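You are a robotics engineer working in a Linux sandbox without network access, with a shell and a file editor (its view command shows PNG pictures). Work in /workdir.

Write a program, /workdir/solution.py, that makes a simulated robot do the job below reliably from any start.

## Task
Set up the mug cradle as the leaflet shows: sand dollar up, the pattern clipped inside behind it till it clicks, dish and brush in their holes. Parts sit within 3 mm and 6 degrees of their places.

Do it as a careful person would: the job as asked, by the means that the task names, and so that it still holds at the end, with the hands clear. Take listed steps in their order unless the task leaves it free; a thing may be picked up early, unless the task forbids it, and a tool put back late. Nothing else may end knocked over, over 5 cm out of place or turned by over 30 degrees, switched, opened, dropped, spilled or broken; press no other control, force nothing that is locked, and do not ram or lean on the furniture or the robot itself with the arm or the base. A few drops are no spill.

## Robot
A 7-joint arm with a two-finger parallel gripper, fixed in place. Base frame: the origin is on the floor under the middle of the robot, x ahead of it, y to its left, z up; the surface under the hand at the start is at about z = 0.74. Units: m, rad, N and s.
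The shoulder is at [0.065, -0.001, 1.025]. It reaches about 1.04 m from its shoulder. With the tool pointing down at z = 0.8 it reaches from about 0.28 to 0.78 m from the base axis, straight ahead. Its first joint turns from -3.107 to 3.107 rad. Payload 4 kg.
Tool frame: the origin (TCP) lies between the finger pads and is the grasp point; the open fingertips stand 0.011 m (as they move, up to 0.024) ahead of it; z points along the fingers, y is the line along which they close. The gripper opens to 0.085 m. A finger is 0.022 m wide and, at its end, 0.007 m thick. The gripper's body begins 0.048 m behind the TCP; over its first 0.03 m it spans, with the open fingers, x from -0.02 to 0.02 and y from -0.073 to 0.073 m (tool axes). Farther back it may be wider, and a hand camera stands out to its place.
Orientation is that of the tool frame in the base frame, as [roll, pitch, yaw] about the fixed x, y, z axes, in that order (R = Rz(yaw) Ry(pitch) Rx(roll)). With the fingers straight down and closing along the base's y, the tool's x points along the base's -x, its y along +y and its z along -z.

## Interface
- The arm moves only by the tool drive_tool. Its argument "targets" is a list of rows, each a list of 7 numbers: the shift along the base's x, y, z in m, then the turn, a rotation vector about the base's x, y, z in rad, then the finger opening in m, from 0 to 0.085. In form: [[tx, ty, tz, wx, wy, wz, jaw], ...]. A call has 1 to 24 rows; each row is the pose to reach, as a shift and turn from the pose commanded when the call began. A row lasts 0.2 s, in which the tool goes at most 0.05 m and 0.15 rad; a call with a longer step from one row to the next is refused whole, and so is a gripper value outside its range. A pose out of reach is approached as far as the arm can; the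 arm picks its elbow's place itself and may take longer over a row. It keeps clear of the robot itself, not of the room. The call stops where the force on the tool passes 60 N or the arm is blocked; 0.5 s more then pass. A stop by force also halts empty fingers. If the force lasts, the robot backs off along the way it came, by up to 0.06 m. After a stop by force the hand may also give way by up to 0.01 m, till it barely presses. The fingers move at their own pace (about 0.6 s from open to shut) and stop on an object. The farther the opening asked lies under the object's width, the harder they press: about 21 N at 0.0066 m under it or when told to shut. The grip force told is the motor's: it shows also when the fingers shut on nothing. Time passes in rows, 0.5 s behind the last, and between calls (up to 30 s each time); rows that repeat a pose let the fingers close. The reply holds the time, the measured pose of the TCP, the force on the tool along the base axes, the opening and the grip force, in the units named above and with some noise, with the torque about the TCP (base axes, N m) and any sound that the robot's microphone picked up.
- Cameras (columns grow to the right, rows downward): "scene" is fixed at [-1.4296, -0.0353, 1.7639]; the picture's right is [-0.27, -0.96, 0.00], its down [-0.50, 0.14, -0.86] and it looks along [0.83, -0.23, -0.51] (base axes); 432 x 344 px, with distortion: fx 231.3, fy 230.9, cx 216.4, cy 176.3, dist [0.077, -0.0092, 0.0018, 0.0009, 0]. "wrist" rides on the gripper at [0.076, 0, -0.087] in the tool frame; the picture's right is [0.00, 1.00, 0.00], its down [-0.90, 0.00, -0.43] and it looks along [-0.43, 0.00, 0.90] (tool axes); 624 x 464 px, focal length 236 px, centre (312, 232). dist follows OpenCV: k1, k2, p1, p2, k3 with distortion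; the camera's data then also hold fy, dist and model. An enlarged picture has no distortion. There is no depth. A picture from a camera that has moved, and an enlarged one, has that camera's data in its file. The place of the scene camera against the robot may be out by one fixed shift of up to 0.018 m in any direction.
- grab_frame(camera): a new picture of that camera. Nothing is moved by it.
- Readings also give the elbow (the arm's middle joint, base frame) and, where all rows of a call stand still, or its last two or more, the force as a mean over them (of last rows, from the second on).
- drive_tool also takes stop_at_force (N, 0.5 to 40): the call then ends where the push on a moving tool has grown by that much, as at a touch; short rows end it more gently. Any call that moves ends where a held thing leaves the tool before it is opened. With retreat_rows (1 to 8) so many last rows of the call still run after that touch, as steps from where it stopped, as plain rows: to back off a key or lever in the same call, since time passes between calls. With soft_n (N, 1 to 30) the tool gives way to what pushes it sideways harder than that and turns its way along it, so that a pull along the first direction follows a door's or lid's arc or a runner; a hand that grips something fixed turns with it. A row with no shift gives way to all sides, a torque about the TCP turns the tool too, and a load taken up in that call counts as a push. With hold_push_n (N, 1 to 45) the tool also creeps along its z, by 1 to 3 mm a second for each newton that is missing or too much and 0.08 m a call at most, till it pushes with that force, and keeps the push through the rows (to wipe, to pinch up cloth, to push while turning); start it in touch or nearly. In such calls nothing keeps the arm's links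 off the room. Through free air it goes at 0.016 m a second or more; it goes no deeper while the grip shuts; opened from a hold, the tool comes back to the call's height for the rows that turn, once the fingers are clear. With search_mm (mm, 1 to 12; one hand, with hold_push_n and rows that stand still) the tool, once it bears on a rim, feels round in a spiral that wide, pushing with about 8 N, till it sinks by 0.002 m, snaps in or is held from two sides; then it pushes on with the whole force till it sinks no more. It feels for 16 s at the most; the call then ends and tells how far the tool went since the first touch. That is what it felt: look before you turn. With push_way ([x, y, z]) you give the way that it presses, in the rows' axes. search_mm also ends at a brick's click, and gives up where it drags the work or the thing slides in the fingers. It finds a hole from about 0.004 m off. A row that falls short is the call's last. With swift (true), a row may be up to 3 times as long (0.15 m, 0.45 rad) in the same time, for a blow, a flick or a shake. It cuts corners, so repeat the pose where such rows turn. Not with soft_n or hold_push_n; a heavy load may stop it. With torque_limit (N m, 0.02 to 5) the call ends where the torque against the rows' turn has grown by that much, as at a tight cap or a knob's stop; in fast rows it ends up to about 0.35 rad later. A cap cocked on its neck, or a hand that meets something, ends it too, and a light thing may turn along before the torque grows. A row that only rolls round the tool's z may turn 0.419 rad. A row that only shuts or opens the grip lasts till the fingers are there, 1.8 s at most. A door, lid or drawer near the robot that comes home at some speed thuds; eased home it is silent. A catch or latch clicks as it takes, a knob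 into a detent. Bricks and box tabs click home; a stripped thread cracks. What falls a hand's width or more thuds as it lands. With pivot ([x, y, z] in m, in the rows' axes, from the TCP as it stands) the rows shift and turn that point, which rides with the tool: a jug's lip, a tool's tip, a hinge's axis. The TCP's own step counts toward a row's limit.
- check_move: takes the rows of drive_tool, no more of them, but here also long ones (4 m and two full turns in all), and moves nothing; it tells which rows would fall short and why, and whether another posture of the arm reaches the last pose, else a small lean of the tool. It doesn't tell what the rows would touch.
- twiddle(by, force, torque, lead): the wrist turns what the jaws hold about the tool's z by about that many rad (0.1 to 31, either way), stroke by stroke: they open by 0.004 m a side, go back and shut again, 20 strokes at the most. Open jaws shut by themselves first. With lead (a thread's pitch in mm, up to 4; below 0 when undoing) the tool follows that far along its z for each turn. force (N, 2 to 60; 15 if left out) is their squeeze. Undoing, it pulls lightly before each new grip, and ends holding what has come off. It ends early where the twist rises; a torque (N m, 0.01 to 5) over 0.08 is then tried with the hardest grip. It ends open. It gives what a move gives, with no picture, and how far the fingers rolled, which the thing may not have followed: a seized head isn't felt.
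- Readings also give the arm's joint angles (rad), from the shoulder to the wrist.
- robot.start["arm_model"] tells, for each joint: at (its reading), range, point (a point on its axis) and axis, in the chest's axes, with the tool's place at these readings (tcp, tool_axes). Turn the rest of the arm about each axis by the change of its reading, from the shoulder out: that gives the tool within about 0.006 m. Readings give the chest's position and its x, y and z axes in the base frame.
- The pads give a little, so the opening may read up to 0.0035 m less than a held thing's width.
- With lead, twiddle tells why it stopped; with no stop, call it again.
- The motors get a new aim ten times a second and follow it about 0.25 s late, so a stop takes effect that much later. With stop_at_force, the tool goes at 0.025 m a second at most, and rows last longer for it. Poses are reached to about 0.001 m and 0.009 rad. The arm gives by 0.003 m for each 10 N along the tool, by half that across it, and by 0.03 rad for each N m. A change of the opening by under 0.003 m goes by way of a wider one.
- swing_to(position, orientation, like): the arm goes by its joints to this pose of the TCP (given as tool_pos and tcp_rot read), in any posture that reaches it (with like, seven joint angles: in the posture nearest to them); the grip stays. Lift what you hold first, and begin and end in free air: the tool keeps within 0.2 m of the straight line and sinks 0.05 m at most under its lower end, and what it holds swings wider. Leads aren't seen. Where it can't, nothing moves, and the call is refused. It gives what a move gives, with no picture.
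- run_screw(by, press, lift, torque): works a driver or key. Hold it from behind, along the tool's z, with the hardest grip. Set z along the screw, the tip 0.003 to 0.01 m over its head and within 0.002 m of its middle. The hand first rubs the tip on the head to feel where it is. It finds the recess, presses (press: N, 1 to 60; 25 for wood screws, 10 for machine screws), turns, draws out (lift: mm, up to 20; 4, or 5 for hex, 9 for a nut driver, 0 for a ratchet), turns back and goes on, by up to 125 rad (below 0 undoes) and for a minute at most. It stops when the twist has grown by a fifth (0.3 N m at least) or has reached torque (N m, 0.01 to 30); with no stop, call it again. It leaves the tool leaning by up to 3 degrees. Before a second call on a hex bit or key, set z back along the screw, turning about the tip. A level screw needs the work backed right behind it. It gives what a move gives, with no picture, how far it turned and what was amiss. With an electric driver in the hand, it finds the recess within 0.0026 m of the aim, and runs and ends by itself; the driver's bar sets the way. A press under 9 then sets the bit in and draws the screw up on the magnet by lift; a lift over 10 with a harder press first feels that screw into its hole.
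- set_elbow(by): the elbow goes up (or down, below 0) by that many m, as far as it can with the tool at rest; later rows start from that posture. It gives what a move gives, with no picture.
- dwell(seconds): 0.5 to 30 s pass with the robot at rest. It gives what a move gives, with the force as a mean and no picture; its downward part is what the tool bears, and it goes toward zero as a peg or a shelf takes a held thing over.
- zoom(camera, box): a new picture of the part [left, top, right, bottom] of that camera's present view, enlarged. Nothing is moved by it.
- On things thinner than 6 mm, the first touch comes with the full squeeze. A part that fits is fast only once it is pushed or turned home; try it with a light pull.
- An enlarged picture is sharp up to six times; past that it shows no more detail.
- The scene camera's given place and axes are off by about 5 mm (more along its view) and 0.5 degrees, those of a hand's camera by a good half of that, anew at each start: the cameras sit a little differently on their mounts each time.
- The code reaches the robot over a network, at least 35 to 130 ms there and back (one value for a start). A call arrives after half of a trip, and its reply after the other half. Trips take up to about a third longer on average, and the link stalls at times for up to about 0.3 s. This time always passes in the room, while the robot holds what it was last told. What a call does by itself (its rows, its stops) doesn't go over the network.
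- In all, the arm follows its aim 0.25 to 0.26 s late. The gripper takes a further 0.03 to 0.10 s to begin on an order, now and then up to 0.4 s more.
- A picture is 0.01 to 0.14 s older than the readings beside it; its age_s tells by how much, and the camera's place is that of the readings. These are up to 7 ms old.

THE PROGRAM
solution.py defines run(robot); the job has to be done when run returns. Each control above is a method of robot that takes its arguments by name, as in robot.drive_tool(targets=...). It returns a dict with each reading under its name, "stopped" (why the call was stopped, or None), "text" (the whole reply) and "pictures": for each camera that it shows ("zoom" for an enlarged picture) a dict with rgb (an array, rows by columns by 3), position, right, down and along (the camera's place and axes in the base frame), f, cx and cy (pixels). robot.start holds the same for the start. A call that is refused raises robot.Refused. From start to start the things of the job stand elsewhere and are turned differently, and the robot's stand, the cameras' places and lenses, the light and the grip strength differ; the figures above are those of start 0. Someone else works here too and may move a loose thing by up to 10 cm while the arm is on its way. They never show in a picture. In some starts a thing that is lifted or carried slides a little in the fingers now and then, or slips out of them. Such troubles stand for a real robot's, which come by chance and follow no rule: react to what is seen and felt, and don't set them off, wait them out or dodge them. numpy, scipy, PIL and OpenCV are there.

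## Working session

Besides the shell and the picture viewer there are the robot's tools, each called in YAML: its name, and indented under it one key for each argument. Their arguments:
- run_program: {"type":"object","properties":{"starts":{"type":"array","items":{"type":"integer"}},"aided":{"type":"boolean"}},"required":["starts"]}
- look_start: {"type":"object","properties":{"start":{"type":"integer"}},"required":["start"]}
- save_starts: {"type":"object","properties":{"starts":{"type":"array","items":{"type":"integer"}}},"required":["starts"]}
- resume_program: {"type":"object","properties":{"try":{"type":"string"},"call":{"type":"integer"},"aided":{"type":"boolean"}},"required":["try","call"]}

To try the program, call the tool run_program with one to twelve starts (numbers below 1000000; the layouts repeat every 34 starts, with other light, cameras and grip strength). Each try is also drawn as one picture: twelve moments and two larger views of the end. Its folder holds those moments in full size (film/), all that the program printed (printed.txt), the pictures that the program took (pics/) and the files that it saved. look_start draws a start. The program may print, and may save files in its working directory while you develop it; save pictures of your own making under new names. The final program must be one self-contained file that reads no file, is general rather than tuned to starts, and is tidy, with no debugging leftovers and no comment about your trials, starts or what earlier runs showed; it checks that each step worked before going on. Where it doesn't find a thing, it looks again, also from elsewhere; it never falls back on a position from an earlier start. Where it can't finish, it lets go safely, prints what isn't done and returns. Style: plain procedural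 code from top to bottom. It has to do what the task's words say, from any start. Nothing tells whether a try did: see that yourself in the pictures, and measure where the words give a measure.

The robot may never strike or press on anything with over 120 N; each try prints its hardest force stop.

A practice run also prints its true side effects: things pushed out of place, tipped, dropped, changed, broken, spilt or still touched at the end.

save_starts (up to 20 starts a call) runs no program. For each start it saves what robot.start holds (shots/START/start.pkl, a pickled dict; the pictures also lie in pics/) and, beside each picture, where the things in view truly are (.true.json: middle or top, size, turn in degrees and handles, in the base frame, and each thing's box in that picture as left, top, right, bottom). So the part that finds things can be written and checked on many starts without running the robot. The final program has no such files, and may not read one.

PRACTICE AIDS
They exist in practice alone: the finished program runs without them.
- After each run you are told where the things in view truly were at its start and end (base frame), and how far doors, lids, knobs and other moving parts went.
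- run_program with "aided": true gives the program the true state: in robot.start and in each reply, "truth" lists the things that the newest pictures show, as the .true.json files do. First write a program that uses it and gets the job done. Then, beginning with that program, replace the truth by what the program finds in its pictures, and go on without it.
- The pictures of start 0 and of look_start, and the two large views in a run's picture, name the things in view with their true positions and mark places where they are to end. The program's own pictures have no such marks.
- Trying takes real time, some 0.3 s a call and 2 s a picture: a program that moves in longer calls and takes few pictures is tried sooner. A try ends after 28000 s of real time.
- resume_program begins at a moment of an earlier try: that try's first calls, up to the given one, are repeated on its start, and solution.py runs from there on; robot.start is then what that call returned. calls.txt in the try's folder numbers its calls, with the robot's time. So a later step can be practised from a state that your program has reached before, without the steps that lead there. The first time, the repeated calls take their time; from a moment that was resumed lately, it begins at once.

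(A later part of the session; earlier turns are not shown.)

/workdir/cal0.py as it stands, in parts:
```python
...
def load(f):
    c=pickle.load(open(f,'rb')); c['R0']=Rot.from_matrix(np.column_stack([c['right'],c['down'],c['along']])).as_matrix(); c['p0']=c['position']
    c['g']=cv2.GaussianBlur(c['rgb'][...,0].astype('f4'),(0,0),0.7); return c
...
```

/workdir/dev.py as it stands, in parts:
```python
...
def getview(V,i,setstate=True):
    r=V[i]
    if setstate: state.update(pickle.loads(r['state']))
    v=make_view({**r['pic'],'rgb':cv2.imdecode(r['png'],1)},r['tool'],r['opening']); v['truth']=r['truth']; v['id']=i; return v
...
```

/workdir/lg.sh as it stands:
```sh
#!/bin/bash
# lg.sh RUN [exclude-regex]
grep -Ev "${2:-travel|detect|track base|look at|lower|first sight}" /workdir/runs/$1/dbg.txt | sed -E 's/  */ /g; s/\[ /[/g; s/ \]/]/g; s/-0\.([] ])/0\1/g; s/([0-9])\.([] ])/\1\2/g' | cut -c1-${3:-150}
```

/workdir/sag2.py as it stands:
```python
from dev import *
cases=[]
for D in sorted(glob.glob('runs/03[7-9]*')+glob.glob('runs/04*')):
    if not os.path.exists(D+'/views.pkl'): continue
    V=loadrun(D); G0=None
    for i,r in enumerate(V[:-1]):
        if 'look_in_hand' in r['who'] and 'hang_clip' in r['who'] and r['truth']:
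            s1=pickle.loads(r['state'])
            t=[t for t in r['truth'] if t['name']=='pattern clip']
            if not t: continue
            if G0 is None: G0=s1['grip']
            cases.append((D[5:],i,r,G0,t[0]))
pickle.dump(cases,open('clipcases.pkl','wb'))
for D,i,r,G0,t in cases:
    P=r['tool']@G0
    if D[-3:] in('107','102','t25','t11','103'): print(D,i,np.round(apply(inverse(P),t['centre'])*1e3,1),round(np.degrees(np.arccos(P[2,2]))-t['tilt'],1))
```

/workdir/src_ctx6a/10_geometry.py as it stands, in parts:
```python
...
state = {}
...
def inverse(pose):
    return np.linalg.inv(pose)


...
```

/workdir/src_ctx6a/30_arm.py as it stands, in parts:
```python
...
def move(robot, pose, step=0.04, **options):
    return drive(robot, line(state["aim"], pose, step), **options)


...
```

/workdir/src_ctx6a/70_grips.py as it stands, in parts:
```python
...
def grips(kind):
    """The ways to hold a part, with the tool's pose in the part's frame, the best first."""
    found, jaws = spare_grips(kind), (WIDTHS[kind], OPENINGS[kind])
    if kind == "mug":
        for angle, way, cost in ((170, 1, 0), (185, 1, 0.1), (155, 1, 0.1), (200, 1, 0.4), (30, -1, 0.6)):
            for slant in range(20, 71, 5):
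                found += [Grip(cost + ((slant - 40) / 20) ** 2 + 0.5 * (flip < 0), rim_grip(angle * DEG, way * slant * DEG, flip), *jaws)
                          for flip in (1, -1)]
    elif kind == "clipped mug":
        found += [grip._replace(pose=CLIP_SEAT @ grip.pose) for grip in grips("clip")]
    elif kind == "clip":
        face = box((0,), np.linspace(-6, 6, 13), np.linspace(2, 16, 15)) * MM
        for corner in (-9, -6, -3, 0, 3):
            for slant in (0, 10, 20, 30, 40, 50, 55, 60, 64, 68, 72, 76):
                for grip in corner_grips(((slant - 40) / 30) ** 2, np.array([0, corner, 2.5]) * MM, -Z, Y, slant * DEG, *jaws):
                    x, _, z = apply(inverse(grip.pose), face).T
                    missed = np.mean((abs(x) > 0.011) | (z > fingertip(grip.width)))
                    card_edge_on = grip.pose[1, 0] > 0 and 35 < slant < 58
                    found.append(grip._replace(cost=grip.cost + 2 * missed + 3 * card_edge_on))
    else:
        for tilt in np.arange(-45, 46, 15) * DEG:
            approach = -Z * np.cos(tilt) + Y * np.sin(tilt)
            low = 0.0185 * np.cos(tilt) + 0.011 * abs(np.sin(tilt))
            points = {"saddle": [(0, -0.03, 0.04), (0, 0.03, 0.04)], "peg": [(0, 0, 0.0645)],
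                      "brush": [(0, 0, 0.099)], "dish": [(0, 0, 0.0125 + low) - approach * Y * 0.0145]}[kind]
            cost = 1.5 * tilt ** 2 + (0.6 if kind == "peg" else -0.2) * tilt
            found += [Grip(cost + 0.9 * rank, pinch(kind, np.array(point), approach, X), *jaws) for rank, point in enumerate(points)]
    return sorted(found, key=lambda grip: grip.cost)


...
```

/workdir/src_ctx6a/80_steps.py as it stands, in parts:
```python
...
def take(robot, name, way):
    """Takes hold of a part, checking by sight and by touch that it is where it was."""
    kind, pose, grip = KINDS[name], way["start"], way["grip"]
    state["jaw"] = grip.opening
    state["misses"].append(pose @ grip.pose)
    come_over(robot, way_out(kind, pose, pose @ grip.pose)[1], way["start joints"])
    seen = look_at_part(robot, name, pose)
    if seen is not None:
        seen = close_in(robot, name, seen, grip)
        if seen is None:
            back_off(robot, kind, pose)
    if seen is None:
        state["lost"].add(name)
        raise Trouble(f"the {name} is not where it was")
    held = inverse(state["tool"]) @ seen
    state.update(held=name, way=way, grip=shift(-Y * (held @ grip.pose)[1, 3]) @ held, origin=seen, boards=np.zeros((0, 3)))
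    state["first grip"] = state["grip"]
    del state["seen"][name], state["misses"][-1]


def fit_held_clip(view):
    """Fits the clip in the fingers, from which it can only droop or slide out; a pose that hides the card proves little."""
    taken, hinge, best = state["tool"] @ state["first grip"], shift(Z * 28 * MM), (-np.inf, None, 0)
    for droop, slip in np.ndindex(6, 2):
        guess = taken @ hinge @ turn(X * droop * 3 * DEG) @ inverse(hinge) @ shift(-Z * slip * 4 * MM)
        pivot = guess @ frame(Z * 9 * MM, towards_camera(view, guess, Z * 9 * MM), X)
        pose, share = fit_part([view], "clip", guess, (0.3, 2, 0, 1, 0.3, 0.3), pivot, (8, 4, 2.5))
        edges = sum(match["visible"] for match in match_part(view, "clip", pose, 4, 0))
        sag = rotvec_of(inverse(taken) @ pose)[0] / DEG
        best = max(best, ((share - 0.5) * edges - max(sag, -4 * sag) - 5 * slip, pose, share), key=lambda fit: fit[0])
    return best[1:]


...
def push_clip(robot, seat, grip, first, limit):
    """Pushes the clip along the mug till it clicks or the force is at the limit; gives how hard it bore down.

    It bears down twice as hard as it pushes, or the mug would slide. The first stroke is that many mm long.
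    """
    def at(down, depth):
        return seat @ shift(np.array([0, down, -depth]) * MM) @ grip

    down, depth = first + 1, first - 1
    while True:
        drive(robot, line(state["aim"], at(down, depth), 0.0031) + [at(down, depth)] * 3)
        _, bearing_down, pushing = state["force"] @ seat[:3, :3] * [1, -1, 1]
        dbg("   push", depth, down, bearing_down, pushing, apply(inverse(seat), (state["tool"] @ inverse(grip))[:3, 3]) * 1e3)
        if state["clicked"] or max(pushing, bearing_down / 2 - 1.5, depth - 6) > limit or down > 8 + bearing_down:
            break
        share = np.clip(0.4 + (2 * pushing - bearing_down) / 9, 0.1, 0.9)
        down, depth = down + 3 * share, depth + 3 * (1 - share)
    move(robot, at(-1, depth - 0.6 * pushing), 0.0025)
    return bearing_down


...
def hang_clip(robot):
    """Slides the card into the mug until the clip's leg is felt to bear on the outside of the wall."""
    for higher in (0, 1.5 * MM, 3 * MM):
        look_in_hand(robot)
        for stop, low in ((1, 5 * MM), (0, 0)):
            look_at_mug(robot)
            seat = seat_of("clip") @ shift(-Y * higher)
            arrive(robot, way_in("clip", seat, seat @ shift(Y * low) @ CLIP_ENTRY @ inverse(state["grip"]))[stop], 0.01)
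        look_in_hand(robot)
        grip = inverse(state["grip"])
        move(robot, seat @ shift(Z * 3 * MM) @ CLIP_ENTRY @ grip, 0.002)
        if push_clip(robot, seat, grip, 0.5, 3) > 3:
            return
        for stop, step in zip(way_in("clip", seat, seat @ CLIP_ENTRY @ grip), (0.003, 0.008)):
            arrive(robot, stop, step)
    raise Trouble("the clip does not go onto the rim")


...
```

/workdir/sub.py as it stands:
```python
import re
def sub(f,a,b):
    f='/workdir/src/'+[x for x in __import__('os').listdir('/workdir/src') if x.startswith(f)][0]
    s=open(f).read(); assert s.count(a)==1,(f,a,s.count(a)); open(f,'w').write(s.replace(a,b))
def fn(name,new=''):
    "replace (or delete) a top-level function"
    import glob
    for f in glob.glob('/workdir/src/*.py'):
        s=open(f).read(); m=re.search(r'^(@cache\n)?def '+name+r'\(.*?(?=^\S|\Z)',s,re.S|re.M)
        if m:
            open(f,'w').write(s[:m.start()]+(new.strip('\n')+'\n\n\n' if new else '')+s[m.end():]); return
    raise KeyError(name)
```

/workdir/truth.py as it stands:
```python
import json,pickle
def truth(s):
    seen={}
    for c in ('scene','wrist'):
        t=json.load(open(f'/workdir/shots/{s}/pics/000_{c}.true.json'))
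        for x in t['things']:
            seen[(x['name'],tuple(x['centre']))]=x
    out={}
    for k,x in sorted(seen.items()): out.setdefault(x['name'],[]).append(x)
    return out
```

View /workdir/pics/a.png

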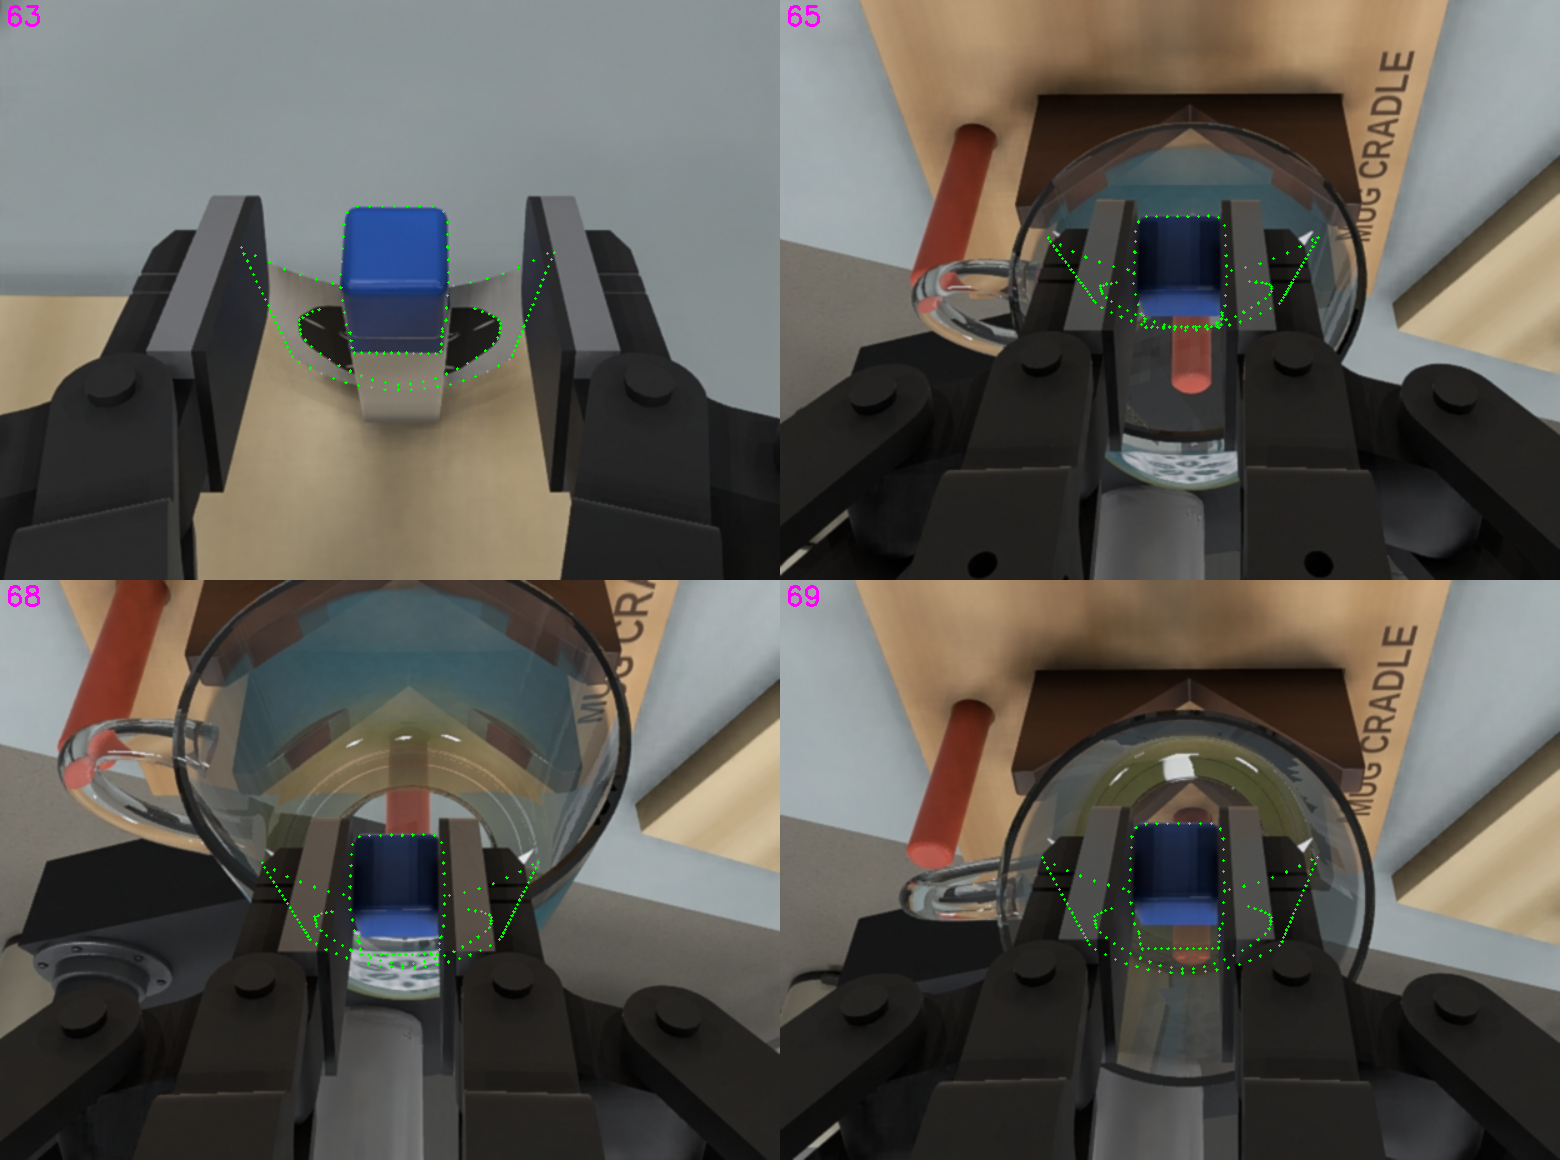

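```bash
cd /workdir && sed -i "s/if D\[-3:\] in.*$/pass/" sag2.py && python3 sag2.py && cat > sag5.py <<'E'
from dev import *
import dev
cases=pickle.load(open('clipcases.pkl','rb'))
src=open('src/55_outline.py').read(); s80=open('src/80_steps.py').read()
for lim,thr in ((0.93,0.5),(0.985,0.5),(0.985,0.7),(1.1,0.7),(1.1,0.8)):
    exec(src.replace('< 0.93','< %s'%lim),dev.__dict__); exec(s80.replace('share - 0.5','share - %s'%thr),dev.__dict__)
    E={}
    for D,i,r,G0,t in cases:
        sl=round(Rotation.from_matrix(inverse(G0)[:3,:3]).as_euler('xyz',degrees=True)[1],-1)
        if sl==-30 and D<'044': continue
        v=getview({i:r},i); state['first grip']=G0
        f,s=dev.fit_held_clip(v); d=inverse(r['tool']@G0)@f
        E.setdefault(D[-3:] if D[-3:] in('107','113') else sl,[]).append(f"{np.degrees(np.arccos(f[2,2]))-t['tilt']:.0f}"+('z' if d[2,3]<-0.002 else ''))
    print(lim,thr)
    for k,e in E.items(): print('  ',k,' '.join(e).replace('-0','0'))
E
python3 sag5.py; cat > e.py <<'E'
from sub import *
sub('70','''card_edge_on = grip.pose[1, 0] > 0 and 35 < slant < 58
                    found.append(grip._replace(cost=grip.cost + 2 * missed + 3 * card_edge_on))''','''card_hidden = grip.pose[1, 0] > 0 and slant > 35
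                    found.append(grip._replace(cost=grip.cost + 2 * missed + card_hidden * (6 if slant < 58 else 3)))''')
E
python3 e.py; (python3 kin.py 8 11 16 20 13 > /tmp/k1 & python3 kin.py 26 27 28 7 10 > /tmp/k2; wait; cat /tmp/k1 /tmp/k2 | sort -n | sed -E 's/\(q4 0\.([0-9])\)/q\1/g; s/  */ /g' | cut -d' ' -f1,6-8,11-)
```

```text
0.93 0.5
   -60.0 0 -1 0 1 -1 1
   -70.0 0 -1 1 0 0 -1
   60.0 0 1 0 2 1 1 1 2
   -40.0 -1z 1 -1z -1 1 0
   107 0 1 1 0 0 0 0 0
   -30.0 1 1 0 1 1z 0z 1 1 0z 0z 0 0z
   -10.0 0 0
   -20.0 0 1
   113 3 6 9 10
   70.0 1 2
0.985 0.5
   -60.0 0 -1 0 0 -1 1
   -70.0 0 -1 1 0 0 -1
   60.0 0 1 0 2 1 1 1 2
   -40.0 -1z 1 -1z -1 1 0
   107 0 1 1 0 0 0 0 0
   -30.0 1 1 0 1 1z 0z 1 1 0z 0z 0 0z
   -10.0 0 0
   -20.0 0 1
   113 -3 -2 -3 -2
   70.0 1 2
0.985 0.7
   -60.0 0 -1 0 0 -1 1
   -70.0 0 -1 1 0 0 -1
   60.0 0 1 0 2 1 1 1 2
   -40.0 1 1 -1z -1 1 0
   107 0 1 1 0 0 0 0 0
   -30.0 1 1 0 1 1z 0z 1 1 0z 0z 0 1
   -10.0 0 0
   -20.0 0 1
   113 -3 -2 -3 -2
   70.0 1 2
1.1 0.7
   -60.0 0 -1 0 0 -1 1
   -70.0 0 -1 1 0 0 -1
   60.0 0 1 0 2 1 1 1 2
   -40.0 1 1 -1z -6z 1 0
   107 0 1 1 0 0 0 0 0
   -30.0 0 0 0 0z 0 -1z 1 1 1 0z 0 0
   -10.0 0 0
   -20.0 0 1
   113 -3 -2 -3 -2
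   70.0 1 2
1.1 0.8
   -60.0 0 -1 0 0 -1 1
   -70.0 0 -1 1 0 0 -1
   60.0 0 1 0 2 1 1 1 2
   -40.0 1 1 -1z -1 1 0
   107 0 1 1 0 0 0 0 0
   -30.0 0 0 0 0z 0 -1z 1 1 1 0z 0 0
   -10.0 0 0
   -20.0 0 1
   113 -3 -2 -3 -2
   70.0 1 2
7 1.7/35 4.1/10 p0.3 L0.8 L0.5 9s
8 1.3/45 3.4/-55 p1.1 L0.8 L0.5 8s
10 1.1/35 2.7/20 p0.2 L0.9 L0.6 7s
11 2.7/55 7.4/64F p1.1 L1.4 L1.0 12s
13 1.1/40 2.6/30 p0.4 L1.1 L1.1 7s
16 1.7/40 4.9/-76 p2.6 L1.2 L0.8 9s
20 3.9/65q5 7.5/68q4 p1.9 L0.9 L0.7 11s
26 2.1/45 4.6/-60 p1.3 L1.0 L0.7 11s
27 3.6/60 7.0/64q4 p1.7 L1.1 L0.9 9s
28 2.8/60 6.8/68q4 p1.6 L1.1 L0.8 10s
```

```bash
cd /workdir && cat > e.py <<'E'
from sub import *
sub('55','''< 0.93)''','''< (0.985 if state["held"] == kind else 0.93))''')
sub('80','share - 0.5','share - 0.7')
sub('80','''    move(robot, at(-1, depth - 0.6 * pushing), 0.0025)
    return bearing_down''','''    move(robot, at(-1, depth - 0.6 * pushing) if bearing_down > 3 else at(down, -17), 0.0025)
    return bearing_down > 3''')
sub('80','''if push_clip(robot, seat, grip, 0.5, 3) > 3:''','''if push_clip(robot, seat, grip, 0.5, 3):''')
sub('80','''or the force is at the limit; gives how hard it bore down.''','''or the force is at the limit; tells whether it bore on the wall.''')
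E
python3 e.py; ./lg.sh 044_start117 'first sight|detect' 150 | awk '/PLAN front/{p=1} p' | head -50 | cut -c1-75 | paste - - ; ./lg.sh 044_start118 'first sight|detect|travel|push|inspect' 150 | grep -E 'tap|base|look at (dish|.*(peg|saddle))' | cut -c1-65| paste - - -
```

```text
[c38 v15] PLAN front saddle False 2.225 [0 -28.6 45.3] [180 15 90] [1.49 1 	[c38 v15] travel 10 0 1.648e-06 [1.49 1 0 0.86 -0.18 1.48 -0.74]
[c40 v16] look at front saddle [-0.1 0.8 0] [0 0 0] 0.749	[c43 v17] look at front saddle [-0.2 -0.3 0] [0 0 0] 0.9052
[c45 v17] gripped 0.0119 [0.12 -0.04 0.08]	[c46 v17] travel 18 0.2 0.002999 [0.9 0.68 0 1.52 -0.03 1.19 -0.1]
[c48 v18] track base True [0.2 0.2 0] [0 0 -0.1] 0.993	[c51 v18] tap [-0.26 4.97 10.04] [0.2 0.2 1]
[c54 v18] tap [0.37 -0.53 8.4] [0.3 0 1.2]	[c57 v18] tap [0.02 0.5 8.4] [-2.5 -1.7 0.3]
[c60 v18] tap [-0.92 -0.02 11.34] [-3.7 -1.9 1]	[c63 v18] tap [-0.12 -0.41 7.04] [2.5 2.2 1.1]
[c66 v18] tap [1.7 -0.29 7.49] [1.8 1.2 0.5]	[c69 v18] tap [0.8 0 7.3] [-1.9 -2.5 1.7]
[c72 v18] tap [-2.17 0.12 7.86] [-2 -1.8 -0.3]	[c75 v18] tap [1.27 0.22 7.2] [2.6 2.5 -0.4]
[c78 v18] tap [4.45 0.35 6.94] [0 0.8 1.1]	[c81 v18] tap [0.9 4.69 11.39] [-0.9 -0.3 -0.5]
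[c84 v18] tap [2.78 1 5.76] [0.6 -0.5 0.4]	[c87 v18] tap [0.46 4.31 5.47] [0.7 0.2 -1]
[c90 v18] tap [2.74 1.1 10.23] [0.1 -1 0.1]	[c93 v18] tap [2.74 0.78 10.1] [2.7 -0.8 0]
[c96 v18] tap [-0.68 -1.66 9.57] [0.8 1.4 0.1]	[c99 v18] tap [-1.88 -0.78 9.93] [-2.4 -1.6 1.2]
[c102 v18] tap [-3.29 0.09 10.66] [-3.1 -1.7 0.2]	[c105 v18] tap [0.47 0.76 8.96] [1.1 0.2 1]
[c108 v18] tap [2.22 -0.31 9.5] [1.2 0.9 -0.2]	[c111 v18] tap [2.61 -0.06 9.1] [1.9 1.8 0.7]
[c114 v18] tap [5.62 0.04 8.87] [1.1 -0.3 0.1]	[c117 v18] tap [-1.19 0.61 11.07] [0 0 -1]
[c120 v18] tap [2.32 0.64 8.07] [0.7 -0.2 0]	[c123 v18] tap [-4.56 -0.27 11.53] [0.8 0 -0.2]
[c126 v18] tap [2.65 0.03 6.9] [0.6 0.9 0.6]	[c129 v18] tap [0.89 3.68 6.25] [-0.3 -0.2 0.2]
[c132 v18] tap [2.72 1.76 10.87] [-0.7 0.2 0.1]	[c135 v18] tap [3.67 0.41 9.5] [0.7 0.7 0.4]
[c138 v18] tap [3.67 0.34 9.3] [0.8 0.5 -0.7]	[c141 v18] tap [-6.81 -0.76 9.74] [-1.9 -2.1 0.6]
[c144 v18] tap [-4.98 0.75 10.19] [-0.6 0.8 0.5]	[c144 v18] TROUBLE the front saddle does not go into its hole
[c145 v18] travel 4 0 0.002171 [0.9 0.68 0 1.52 -0.03 1.19 -0.1]	[c147 v19] track base True [0.4 5.6 0] [0 0 0] 0.9863
[c150 v19] tap [-0.06 3.97 19.14] [-0.6 1.2 0.5]	[c153 v19] tap [0.02 -0.04 0.01] [-0.4 0 -0.2]
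[c156 v20] look at front saddle [-0.4 0.6 0] [0 0 -0.1] 0.5184	[c156 v20] PLAN foot peg False 0.4359 [0 0 70] [180 0 90] [1.31 0.77 0 1.24
[c156 v20] travel 11 0.2 0.007336 [1.31 0.77 0 1.24 0 1.14 -0.09]	[c158 v21] look at foot peg [-0.1 -0.2 0] [0 0 0] 0.9904
[c162 v21] gripped 0.0158 [-0.01 0.09 0.19]	[c163 v21] travel 7 0 0.003 [1.1 0.59 0 1.58 0 0.98 -0.31]
[c17 v10] base [313.5 376.8 759.9] [0 0 -141.7] 0.8859 [76.5 -1.3	[c19 v11] look at rear saddle [0.4 -0.5 0] [0 0 -0.1] 0.6233	[c22 v12] look at rear saddle [0 -0.9 0] [0 0 0.1] 0.5311
[c28 v13] track base True [0.5 -0.4 0] [0 0 0.1] 0.9762	[c32 v13] tap [-0.57 4.36 4.17] [0.9 -0.1 -0.1]	[c35 v13] tap [-0.68 0.22 8.6] [0.3 -1.1 -0.7]
[c38 v13] tap [0.79 -0.5 7.23] [0.5 1.5 0.9]	[c41 v13] tap [0.97 -0.51 6.46] [-0.8 0 -0.4]	[c44 v13] tap [-0.06 4.85 10.19] [0.5 0.8 0.2]
[c47 v13] tap [1.2 -0.26 -0.03] [0.4 0.4 0.2]	[c50 v14] look at rear saddle [0.3 0.7 0] [0 0 0] 0.8238	[c54 v15] look at front saddle [0.7 0.6 0] [0 0 0.3] 0.598
[c57 v16] look at front saddle [0 -0.6 0] [0 0 -0.1] 0.6629	[c63 v17] track base True [0 0.1 0] [0 0 -0.1] 0.9535	[c67 v17] tap [0.57 5.7 4.04] [-0.7 -0.4 1.2]
[c70 v17] tap [-0.88 0.07 8.89] [0.3 -0.5 0.6]	[c73 v17] tap [1.08 0.17 -0.16] [-0.3 -0.2 1.5]	[c76 v18] look at front saddle [0.1 -1 0] [0 0 -0.2] 0.8259
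[c78 v19] look at foot peg [-0.1 -3.4 0] [0 0 0] 0.5979	[c85 v20] track base True [-0.1 0.1 0] [0 0 0] 1	[c89 v20] tap [-0.23 5.8 4] [0.3 -0.2 1.1]
[c92 v20] tap [-0.23 -0.8 9.82] [-0.5 -0.2 -0.1]	[c95 v20] tap [1.96 0.82 10.01] [0.1 1.1 0.6]	[c98 v20] tap [-1.65 -0.14 9.9] [0 -0.3 -0.4]
[c101 v20] tap [-4.21 0.44 9.7] [0 0 0.3]	[c104 v20] tap [4.4 0.14 -0.1] [0.8 -0.3 0.4]	[c107 v21] look at foot peg [0.3 0.2 0] [0 0 0] 1
[c109 v22] look at handle peg [0.4 -1.7 0] [0 0 0] 0.6429	[c116 v23] track base True [-0.4 0 0] [0 0 0] 1	[c120 v23] tap [0.76 4.69 4.11] [0.4 -0.2 1]
[c123 v23] tap [0.55 0.02 10] [-0.3 -0.1 -0.4]	[c126 v23] tap [-1.6 0.56 10] [0.3 0.6 -0.5]	[c129 v23] tap [4.1 -0.03 0.1] [0.6 -0.9 0.3]
[c137 v26] track base True [0.2 0 0] [0 0 -0.1] 0.9974	[c154 v32] track base False [0.3 -0.1 0] [0 0 0.1] 0.898	[c170 v38] track base True [-0.2 0.1 0] [0 0 0] 0.8852
[c187 v44] track base True [0.3 0.2 0] [0 0 0] 0.9722	[c222 v54] track base True [-0.1 -0.5 0] [0 0 0] 0.88	[c247 v62] track base True [-0.2 0.1 0] [0 0 0.1] 0.9725
[c273 v70] track base True [0.2 -0.2 0] [0 0 0] 0.9169	[c275 v71] look at dish [-0.4 2.4 0] [0 0 0] 0.5	[c278 v72] look at dish [-0.1 3 0] [0 0 0] 0.4333
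[c283 v73] track base False [0 0.4 0] [0 0 0] 1	[c286 v73] tap [0.14 4.02 16.03] [-0.3 -0.2 0.6]	[c289 v73] tap [0.35 -0.17 9.7] [-0.3 -0.8 0.7]
[c292 v73] tap [-2.39 -0.47 9.7] [0.1 -0.6 0]	[c295 v73] tap [-1.08 -0.15 9.42] [-0.3 -0.7 0.2]	[c298 v73] tap [1.36 0.63 9.8] [0.2 -0.3 0]
[c301 v73] tap [-0.35 1.11 9.9] [-0.6 -0.8 0.1]	[c304 v73] tap [2.17 0.03 9.72] [0.1 0.8 0.6]	[c307 v73] tap [0.12 -0.67 9.5] [-0.2 0 1]
[c310 v73] tap [-1.79 -0.36 9.61] [-0.1 1.1 0.3]	[c313 v73] tap [3.7 0.56 9.78] [0.1 0.5 0.8]	[c316 v73] tap [1.92 -0.18 9.78] [-0.5 0.7 -0.7]
[c319 v73] tap [-4.47 -0.11 0.56] [-2.3 -0.9 -1.2]	[c322 v74] look at dish [0.1 -1.6 0] [0 0 0] 1	[c337 v79] track base True [-0.2 0.5 0] [0 0 0] 1
[c340 v79] tap [0.26 4.64 10.01] [0.2 0.4 0]	[c343 v79] tap [-0.78 0.06 0] [0.2 0.9 -0.2]	[c352 v82] track base True [0.3 -0.7 0] [0 0 0] 0.8577
```

```bash
cd /workdir && sed -n '50,67p' runs/044_start117/log.txt | sed -E 's/q\[[^]]*\]//; s/\{.*\}//; s/: the force.*//; s/  */ /g' | cut -c1-130; ./lg.sh 044_start118 'travel' 150 | head -12; cat src/50_base.py
```

```text
50 drive 1 t81.3 p[0.3275, 0.3484, 0.8396] F[-0.2, -0.7, -1.2] M[0.01, -0.01, -0.02] o0.0119 g36.4 lower/feel/move/drive
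51 drive 24 t86.4 p[0.3278, 0.349, 0.8052] F[0.2, 0.2, 1.0] M[-0.01, -0.01, 0.01] o0.0119 g36.7 stopped in row 23
52 drive 2 t87.4 p[0.3248, 0.3522, 0.8075] F[1.1, -0.9, -0.7] M[0.03, 0.01, 0.02] o0.0119 g36.7 insert/lower/move/drive
53 drive 1 t88.2 p[0.3233, 0.3523, 0.8077] F[-0.2, -0.3, -0.6] M[-0.04, -0.01, 0.03] o0.0119 g10.1 lower/feel/move/drive
54 drive 11 t89.6 p[0.3236, 0.3523, 0.8036] F[0.3, 0.0, 1.2] M[-0.01, 0.01, -0.04] o0.0119 g36.6 stopped in row 5
55 drive 2 t90.6 p[0.3243, 0.3521, 0.8081] F[-1.8, -0.2, 1.2] M[-0.05, 0.07, -0.01] o0.0119 g36.5 insert/lower/move/drive
56 drive 1 t91.3 p[0.3242, 0.352, 0.8067] F[-2.9, -1.8, -1.2] M[-0.1, 0.09, 0.0] o0.0119 g36.7 lower/feel/move/drive
57 drive 10 t92.8 p[0.3246, 0.3518, 0.8036] F[-2.5, -1.7, 0.3] M[-0.09, 0.09, -0.02] o0.0119 g36.7 stopped in row 5
58 drive 2 t93.8 p[0.3243, 0.3531, 0.8071] F[-3.6, -2.5, -0.6] M[-0.2, 0.22, 0.08] o0.0119 g36.8 insert/lower/move/drive
59 drive 1 t94.5 p[0.325, 0.3529, 0.8074] F[-2.6, -2.2, -1.5] M[-0.22, 0.23, -0.03] o0.0119 g36.9 lower/feel/move/drive
60 drive 11 t95.7 p[0.3247, 0.3527, 0.8064] F[-3.7, -1.9, 1.0] M[-0.07, 0.07, 0.04] o0.0119 g36.9 stopped in row 3
61 drive 1 t96.4 p[0.3248, 0.3525, 0.8097] F[-1.4, -0.2, -1.4] M[-0.04, 0.09, -0.01] o0.0119 g36.9 insert/lower/move/drive
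62 drive 1 t97.2 p[0.3242, 0.3523, 0.8089] F[1.9, 1.1, -0.3] M[0.07, -0.07, 0.0] o0.0119 g37.4 lower/feel/move/drive
63 drive 11 t98.8 p[0.3239, 0.3525, 0.8035] F[2.5, 2.2, 1.1] M[0.0, -0.09, 0.0] o0.0119 g36.7 stopped in row 5
64 drive 2 t99.8 p[0.3231, 0.351, 0.8096] F[1.5, 2.7, -1.2] M[0.11, -0.08, 0.03] o0.0119 g37.4 insert/lower/move/drive
65 drive 1 t100.5 p[0.323, 0.3512, 0.8088] F[1.8, 2.3, 0.3] M[0.09, -0.08, -0.03] o0.0119 g36.7 lower/feel/move/drive
66 drive 11 t102.4 p[0.3226, 0.3509, 0.8038] F[1.8, 1.2, 0.5] M[0.04, -0.06, -0.01] o0.0119 g36.3 stopped in row 7
67 drive 2 t103.4 p[0.324, 0.3521, 0.809] F[-0.7, -0.6, -0.4] M[0.01, 0.04, 0.03] o0.0119 g36.5 insert/lower/move/drive
[c3 v1] first sight 0.6948 [312.4 374.7 760] [0 0 -141.4] 0.9667
[c13 v8] ! ['out of reach, approached as far as the arm can: row 1']
[c17 v10] base [313.5 376.8 759.9] [0 0 -141.7] 0.8859 [76.5 -1.3 -91.4] [-25.3 0.1 90.2]
[c17 v10] detect rear saddle [50 649.5 740] [0 0 141.3] 0.9565
[c17 v10] detect front saddle [97.5 611.4 740] [0 0 141.2] 0.9963
[c17 v10] detect foot peg [194.5 611.5 740] [0 0 0] 1
[c17 v10] detect handle peg [119 516.1 740] [0 0 0] 1
[c17 v10] detect mug [508.9 215.6 759.8] [0 -0.1 165.5] 0.9083
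[c17 v10] detect clip [641.5 225.4 843.7] [-5.1 0.1 -33] 0.7438
[c17 v10] detect dish [470.8 108.9 763.8] [0 0 0] 0.9708
[c17 v10] detect brush [547.2 61.4 746] [0 0 0] 0.7382
[c17 v10] PLAN rear saddle False 1.604 [0 -28.6 45.3] [180 15 90] [1.54 1.12 0 0.6 -0.16 1.62 -0.63] [0.88 0.64 0.01 1.62 -0.35 0.86 -1.54]
# ---------------------------------------------------------------- finding the cradle base

def rectangle_edges(middle, half, spacing):
    points, normals = [], []
    for across, along, (a, b) in ((X, Y, half), (Y, X, half[::-1])):
        for side in (-1, 1):
            for t in np.linspace(-b + 3 * MM, b - 3 * MM, max(5, int(2 * b / spacing))):
                points.append(middle + side * a * across + t * along)
                normals.append(side * across)
    return np.array(points), np.array(normals)


@cache
def base_edges():
    """The edges of the base's top face, with directions towards the bright wood."""
    points, normals = rectangle_edges(np.zeros(3), BASE_HALF, 8 * MM)
    edges = [(points, -normals)]
    for name, middle in HOLES.items():
        bore = BORES.get(KINDS[name])
        edges.append((middle + ring(bore, 0, 24), ring(1, 0, 24)) if bore else rectangle_edges(middle, SLOT_HALF, 5 * MM))
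    return np.vstack([e[0] for e in edges]), np.vstack([e[1] for e in edges]), Z


def level_grid(middle, half, cell):
    steps = np.arange(-round(half / cell), round(half / cell) + 1) * cell
    return middle + steps[None, :, None] * X + steps[:, None, None] * Y


def woodiness(rgb):
    return ramp((rgb[..., 0] - rgb[..., 2]) / (rgb[..., 0] + 10), 0.15, 0.3)


def spot_base(view):
    """The likeliest pose of the base in a picture, and its score up to 1."""
    cell, half = 2.5 * MM, 72
    middle = on_level(view, [view["rgb"].shape[1] / 2, view["rgb"].shape[0] / 3], state["table"] + BASE_THICK)
    ground = level_grid(middle, 0.55, cell)
    pixels = project(view, ground)
    rgb, free = sample(view["rgb"], pixels), sample(view["free"], pixels) > 0.99
    wood = woodiness(rgb) * free
    disc = cv2.getStructuringElement(cv2.MORPH_ELLIPSE, (11, 11))
    grey = rgb[..., :2].mean(2)
    closed = cv2.morphologyEx(grey, cv2.MORPH_CLOSE, disc)
    dark = np.clip((closed - grey) / (closed + 10), 0, 0.3) * cv2.morphologyEx(wood, cv2.MORPH_CLOSE, disc) * free
    x, y = np.meshgrid(*[np.arange(-half, half + 1) * cell] * 2)
    face = ((abs(x) < BASE_HALF[0]) & (abs(y) < BASE_HALF[1])).astype(np.float32)
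    cuts = np.zeros_like(face)
    for name, (a, b, _) in HOLES.items():
        if KINDS[name] == "saddle":
            cuts += (abs(x - a) < SLOT_HALF[0]) & (abs(y - b) < SLOT_HALF[1])
        elif name != "dish":
            cuts += 3 * (np.hypot(x - a, y - b) < BORES[KINDS[name]])
    cuts = (cuts / cuts.sum() - face / face.sum()) / 0.3
    best = (-1, None)
    for degrees in range(0, 360, 4):
        spin = cv2.getRotationMatrix2D((half, half), -degrees, 1)
        score = (cv2.matchTemplate(dark, cv2.warpAffine(cuts, spin, cuts.shape), cv2.TM_CCORR)
                 * cv2.matchTemplate(wood, cv2.warpAffine(face / face.sum(), spin, cuts.shape), cv2.TM_CCORR))
        _, top, _, (column, row) = cv2.minMaxLoc(score)
        if top > best[0]:
            best = (top, shift(ground[row + half, column + half]) @ turn(Z * degrees * DEG))
    return best[1], best[0]


def fit_base(views, pose, reaches=(6, 4, 2, 1.5), calibrate=False):
    """Refines the base's pose; with calibrate also its height and the camera's place on the hand."""
    spread = np.r_[0.02, 0.02, 0.1 * MM if calibrate else 1e-6, 1e-6, 1e-6, 0.1,
                   np.repeat([4 * MM, 0.01], 3) * (1 if calibrate else 1e-4)]
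    values, eye = np.zeros(12), state["eye"]
    for reach in reaches:
        matches = [match_edges(view, pose @ nudge(values), base_edges(), [0.8, 0.4, -0.2], reach) for view in views]
        values = robust_fit(lambda v: misfit(matches, pose @ nudge(v), eye @ nudge(v[6:])), values, spread, reach / 5)
        if calibrate:
            state["eye"] = eye @ nudge(values[6:])
    return pose @ nudge(values), agreement(matches, pose @ nudge(values))
```

```bash
cd /workdir && ls && wc -l src/* && cat build.sh && cat sub.py && cat dev.py && cat lg.sh && cat rec.py
```

```text
build.sh
cal0.py
cal1.py
clip.pkl
clipcases.pkl
clipfit.py
dev.py
drop.py
e.py
ev.py
exp1.py
exp2.py
exp3.py
exp4.py
exp5.py
exp6.py
exp7.py
exp8.py
exp9.py
expa.py
expc.py
k0.txt
k1.txt
kin.py
lg.sh
lib0.py
meas.py
mkres.py
mont.py
pics
rec.py
res.py
runs
sag.py
sag2.py
sag3.py
sag4.py
sag5.py
shots
show.py
sm.py
solution.py
src
src_ctx3
src_ctx4
src_ctx4b
src_ctx5a
src_ctx5b
src_ctx6a
src_old
start0
sub.py
t.py
t2.py
t3.py
t4.py
tm.py
truth.py
x.py
  108 src/10_geometry.py
  116 src/20_models.py
  161 src/30_arm.py
  146 src/40_camera.py
   77 src/50_base.py
  127 src/55_outline.py
  172 src/56_spot.py
  152 src/60_travel.py
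  182 src/65_survey.py
  219 src/70_grips.py
  495 src/80_steps.py
 1955 total
#!/bin/bash
cd /workdir; cat src/[0-9]*.py "$@" rec.py > solution.py; python3 -c "import solution"
import re
def sub(f,a,b):
    f='/workdir/src/'+[x for x in __import__('os').listdir('/workdir/src') if x.startswith(f)][0]
    s=open(f).read(); assert s.count(a)==1,(f,a,s.count(a)); open(f,'w').write(s.replace(a,b))
def fn(name,new=''):
    "replace (or delete) a top-level function"
    import glob
    for f in glob.glob('/workdir/src/*.py'):
        s=open(f).read(); m=re.search(r'^(@cache\n)?def '+name+r'\(.*?(?=^\S|\Z)',s,re.S|re.M)
        if m:
            open(f,'w').write(s[:m.start()]+(new.strip('\n')+'\n\n\n' if new else '')+s[m.end():]); return
    raise KeyError(name)
import glob,pickle,types,time,sys,os
import numpy as np
np.set_printoptions(precision=2,suppress=True,linewidth=200)
for f in sorted(glob.glob('/workdir/src/[0-9]*.py')): exec(compile(open(f).read(),f,'exec'))
from truth import truth
def start(s):
    d=pickle.load(open(f'/workdir/shots/{s}/start.pkl','rb')); begin(types.SimpleNamespace(start=d)); return d
def sheet(ims,cols,w=None,f='/workdir/pics/a.png'):
    ims=[np.clip(i,0,255).astype('u1') for i in ims]
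    ims=[np.dstack([i]*3) if i.ndim==2 else i for i in ims]
    if w: ims=[cv2.resize(i,(w,int(i.shape[0]*w/i.shape[1])),interpolation=cv2.INTER_AREA) for i in ims]
    h=max(i.shape[0] for i in ims); w=max(i.shape[1] for i in ims)
    W=np.zeros((h*-(-len(ims)//cols),w*cols,3),'u1')
    for k,i in enumerate(ims): W[h*(k//cols):h*(k//cols)+i.shape[0],w*(k%cols):w*(k%cols)+i.shape[1]]=i
    cv2.imwrite(f,W[...,::-1])
def pp(T): return f"{np.round(T[:3,3]*1000,1)} {np.round(Rotation.from_matrix(T[:3,:3]).as_euler('xyz',degrees=True),1)}"
NAMES={'saddle':'notched saddle','peg':'red peg','dish':'paint dish','brush':'chubby blue brush','clip':'pattern clip','mug':'frosted glass mug'}
def tpose(kind,x):
    T=shift([*x['centre'][:2],x['foot_top_z'][0]])@turn(Z*x['yaw']*DEG)
    if kind=='clip': T=T@shift([0,-0.002,0.063])
    if kind=='mug': T=T@shift([0.0205,0,0])@turn(Z*np.pi)
    return T
def loadrun(D):
    if not os.path.isdir(D): D=sorted(glob.glob(f'/workdir/runs/{D}*'))[0]
    return pickle.load(open(D+'/views.pkl','rb'))
def getview(V,i,setstate=True):
    r=V[i]
    if setstate: state.update(pickle.loads(r['state']))
    v=make_view({**r['pic'],'rgb':cv2.imdecode(r['png'],1)},r['tool'],r['opening']); v['truth']=r['truth']; v['id']=i; return v
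def draw(v,kind,pose,col=(0,255,0),im=None):
    im=v['rgb'].copy() if im is None else im
    for p in outline(v,SHAPES[kind],pose)[1]: cv2.circle(im,(int(p[0]*8),int(p[1]*8)),4,col,-1,shift=3)
    return im
def calrun(s):
    V=loadrun(f'016_start{s}'); vs=[getview(V,i) for i in range(14)]
    B,a=fit_base([vs[i] for i in (1,4,5,7,8)],state['base'],(14,10,7,4,2,1.5),True); state['base']=B
    wood=apply(B,box(np.linspace(-0.12,0.12,20),np.linspace(-0.09,0.09,20),(0,)))
    state['gain']=(np.array([213,165,112])/np.median(sample(vs[1]['rgb'],project(vs[1],wood)[None])[0],0)).astype(np.float32)
    return vs
def dbg(*a): print('   ',' '.join(pp(x) if isinstance(x,np.ndarray) and x.shape==(4,4) else (f'{x:.3g}' if isinstance(x,(float,np.floating)) else str(x)) for x in a))
def crop(v,kind,P,size=(800,600),extra=None):
    px=outline(v,SHAPES[kind],P)[1][::3]
    if kind=='clip': px=np.vstack([px]+[project(v,apply(P@inverse(CLIP_SEAT),wall_edges(f,0.0514)[0])) for f in (CARD,EMBLEM)])
    if kind in MUGS: px=np.vstack([project(v,apply(P,q)) for q in (ring(RIM_RADIUS,MUG_HEIGHT,90),wall_edges(EMBLEM,0.056)[0],HANDLE)])
    c=(px.min(0)+px.max(0))/2; sc=min(np.array(size)/np.ptp(px,axis=0))*0.85; lo=c-np.array(size)/2/sc
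    im=cv2.warpAffine(v['rgb']*(0.7+0.3*v['free'][...,None]),np.array([[sc,0,-sc*lo[0]],[0,sc,-sc*lo[1]]]),size)
    for q in (px-lo)*sc: cv2.circle(im,(int(q[0]*8),int(q[1]*8)),14,(0,255,0),-1,shift=3)
    return im
#!/bin/bash
# lg.sh RUN [exclude-regex]
grep -Ev "${2:-travel|detect|track base|look at|lower|first sight}" /workdir/runs/$1/dbg.txt | sed -E 's/  */ /g; s/\[ /[/g; s/ \]/]/g; s/-0\.([] ])/0\1/g; s/([0-9])\.([] ])/\1\2/g' | cut -c1-${3:-150}

# ======== development recorder
import types as _ty, pickle as _pk, traceback as _tb, time as _time, sys as _sys
np.set_printoptions(precision=2,suppress=True,linewidth=200)
_LOG=[]; _VIEWS=[]; _TRUE={}; _TXT=[]
NAMES={'saddle':'notched saddle','peg':'red peg','dish':'paint dish','brush':'chubby blue brush','clip':'pattern clip','mug':'frosted glass mug'}
def pp(T): return f"{np.round(T[:3,3]*1000,1)} {np.round(Rotation.from_matrix(T[:3,:3]).as_euler('xyz',degrees=True),1)}"
def dbg(*a): _TXT.append(f"[c{len(_LOG)} v{len(_VIEWS)-1}] "+' '.join(pp(x) if isinstance(x,np.ndarray) and x.shape==(4,4) else (f'{x:.4g}' if isinstance(x,(float,np.floating)) else str(x)) for x in a))
class _Rec:
    def __init__(s,r): s.r=r; s.start=r.start; s.Refused=r.Refused
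    def __getattr__(s,n):
        f=getattr(s.r,n)
        def g(**k):
            who='/'.join(x.name for x in _tb.extract_stack()[-5:-1])
            try: r=f(**k)
            except s.Refused as e:
                _LOG.append(f'{len(_LOG)+1} {n} REFUSED {e} {who}'); dbg('REFUSED',n,e); raise
            o={a:b for a,b in k.items() if a not in('targets','like','position','orientation')}
            L=f"{len(_LOG)+1} {n[:5]} {len(k.get('targets',[]))} {o or ''} "
            if 'tool_pos' in r:
                known=('t:','tool_pos','tcp_rot','contact_force','wrist_torque','opening','grip_force','joint angles','elbow','chest','truth','joints allow')
                extra=[l for l in r['text'].split('\n') if not l.startswith(known)]
                L+=f"t{r['t']} p{r['tool_pos']} F{r['contact_force']} M{r['wrist_torque']} o{r['opening']} g{r['grip_force']} q{np.round(r['joint angles'],1)} {r['stopped'] or ''} {extra or ''}"
                snd=[l for l in extra if any(w in l for w in ('heard','left','reach','slid'))]
                if snd: dbg('   !',snd)
            elif any(w in r['text'] for w in ('sound','click','thud','heard')): dbg('   !!',r['text'][:300])
            if r.get('truth'): _TRUE['now']=r['truth']; _TRUE.setdefault('all',[]).append((len(_LOG)+1,r['truth']))
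            _LOG.append(L+' '+who); return r
        return g
_mv=make_view
def make_view(picture,tool,opening):
    _VIEWS.append(dict(png=cv2.imencode('.png',picture['rgb'])[1],pic={k:v for k,v in picture.items() if k!='rgb'},tool=tool,opening=opening,call=len(_LOG),truth=_TRUE.get('now'),who=[x.name for x in _tb.extract_stack()[-6:-2]],state=_pk.dumps({k:({**v,'grip':_ty.SimpleNamespace(**{f:getattr(v['grip'],f) for f in Grip._fields})} if k=='way' else v) for k,v in state.items()})))
    v=_mv(picture,tool,opening); v['id']=len(_VIEWS)-1; return v
_run=run
def run(robot):
    try: _run(_Rec(robot))
    except Exception: dbg(_tb.format_exc()); print('CRASH',_tb.format_exc()[-200:])
    finally:
        open('log.txt','w').write('\n'.join(_LOG)+'\n'); open('dbg.txt','w').write('\n'.join(_TXT)+'\n'); _pk.dump(_VIEWS,open('views.pkl','wb'))
```

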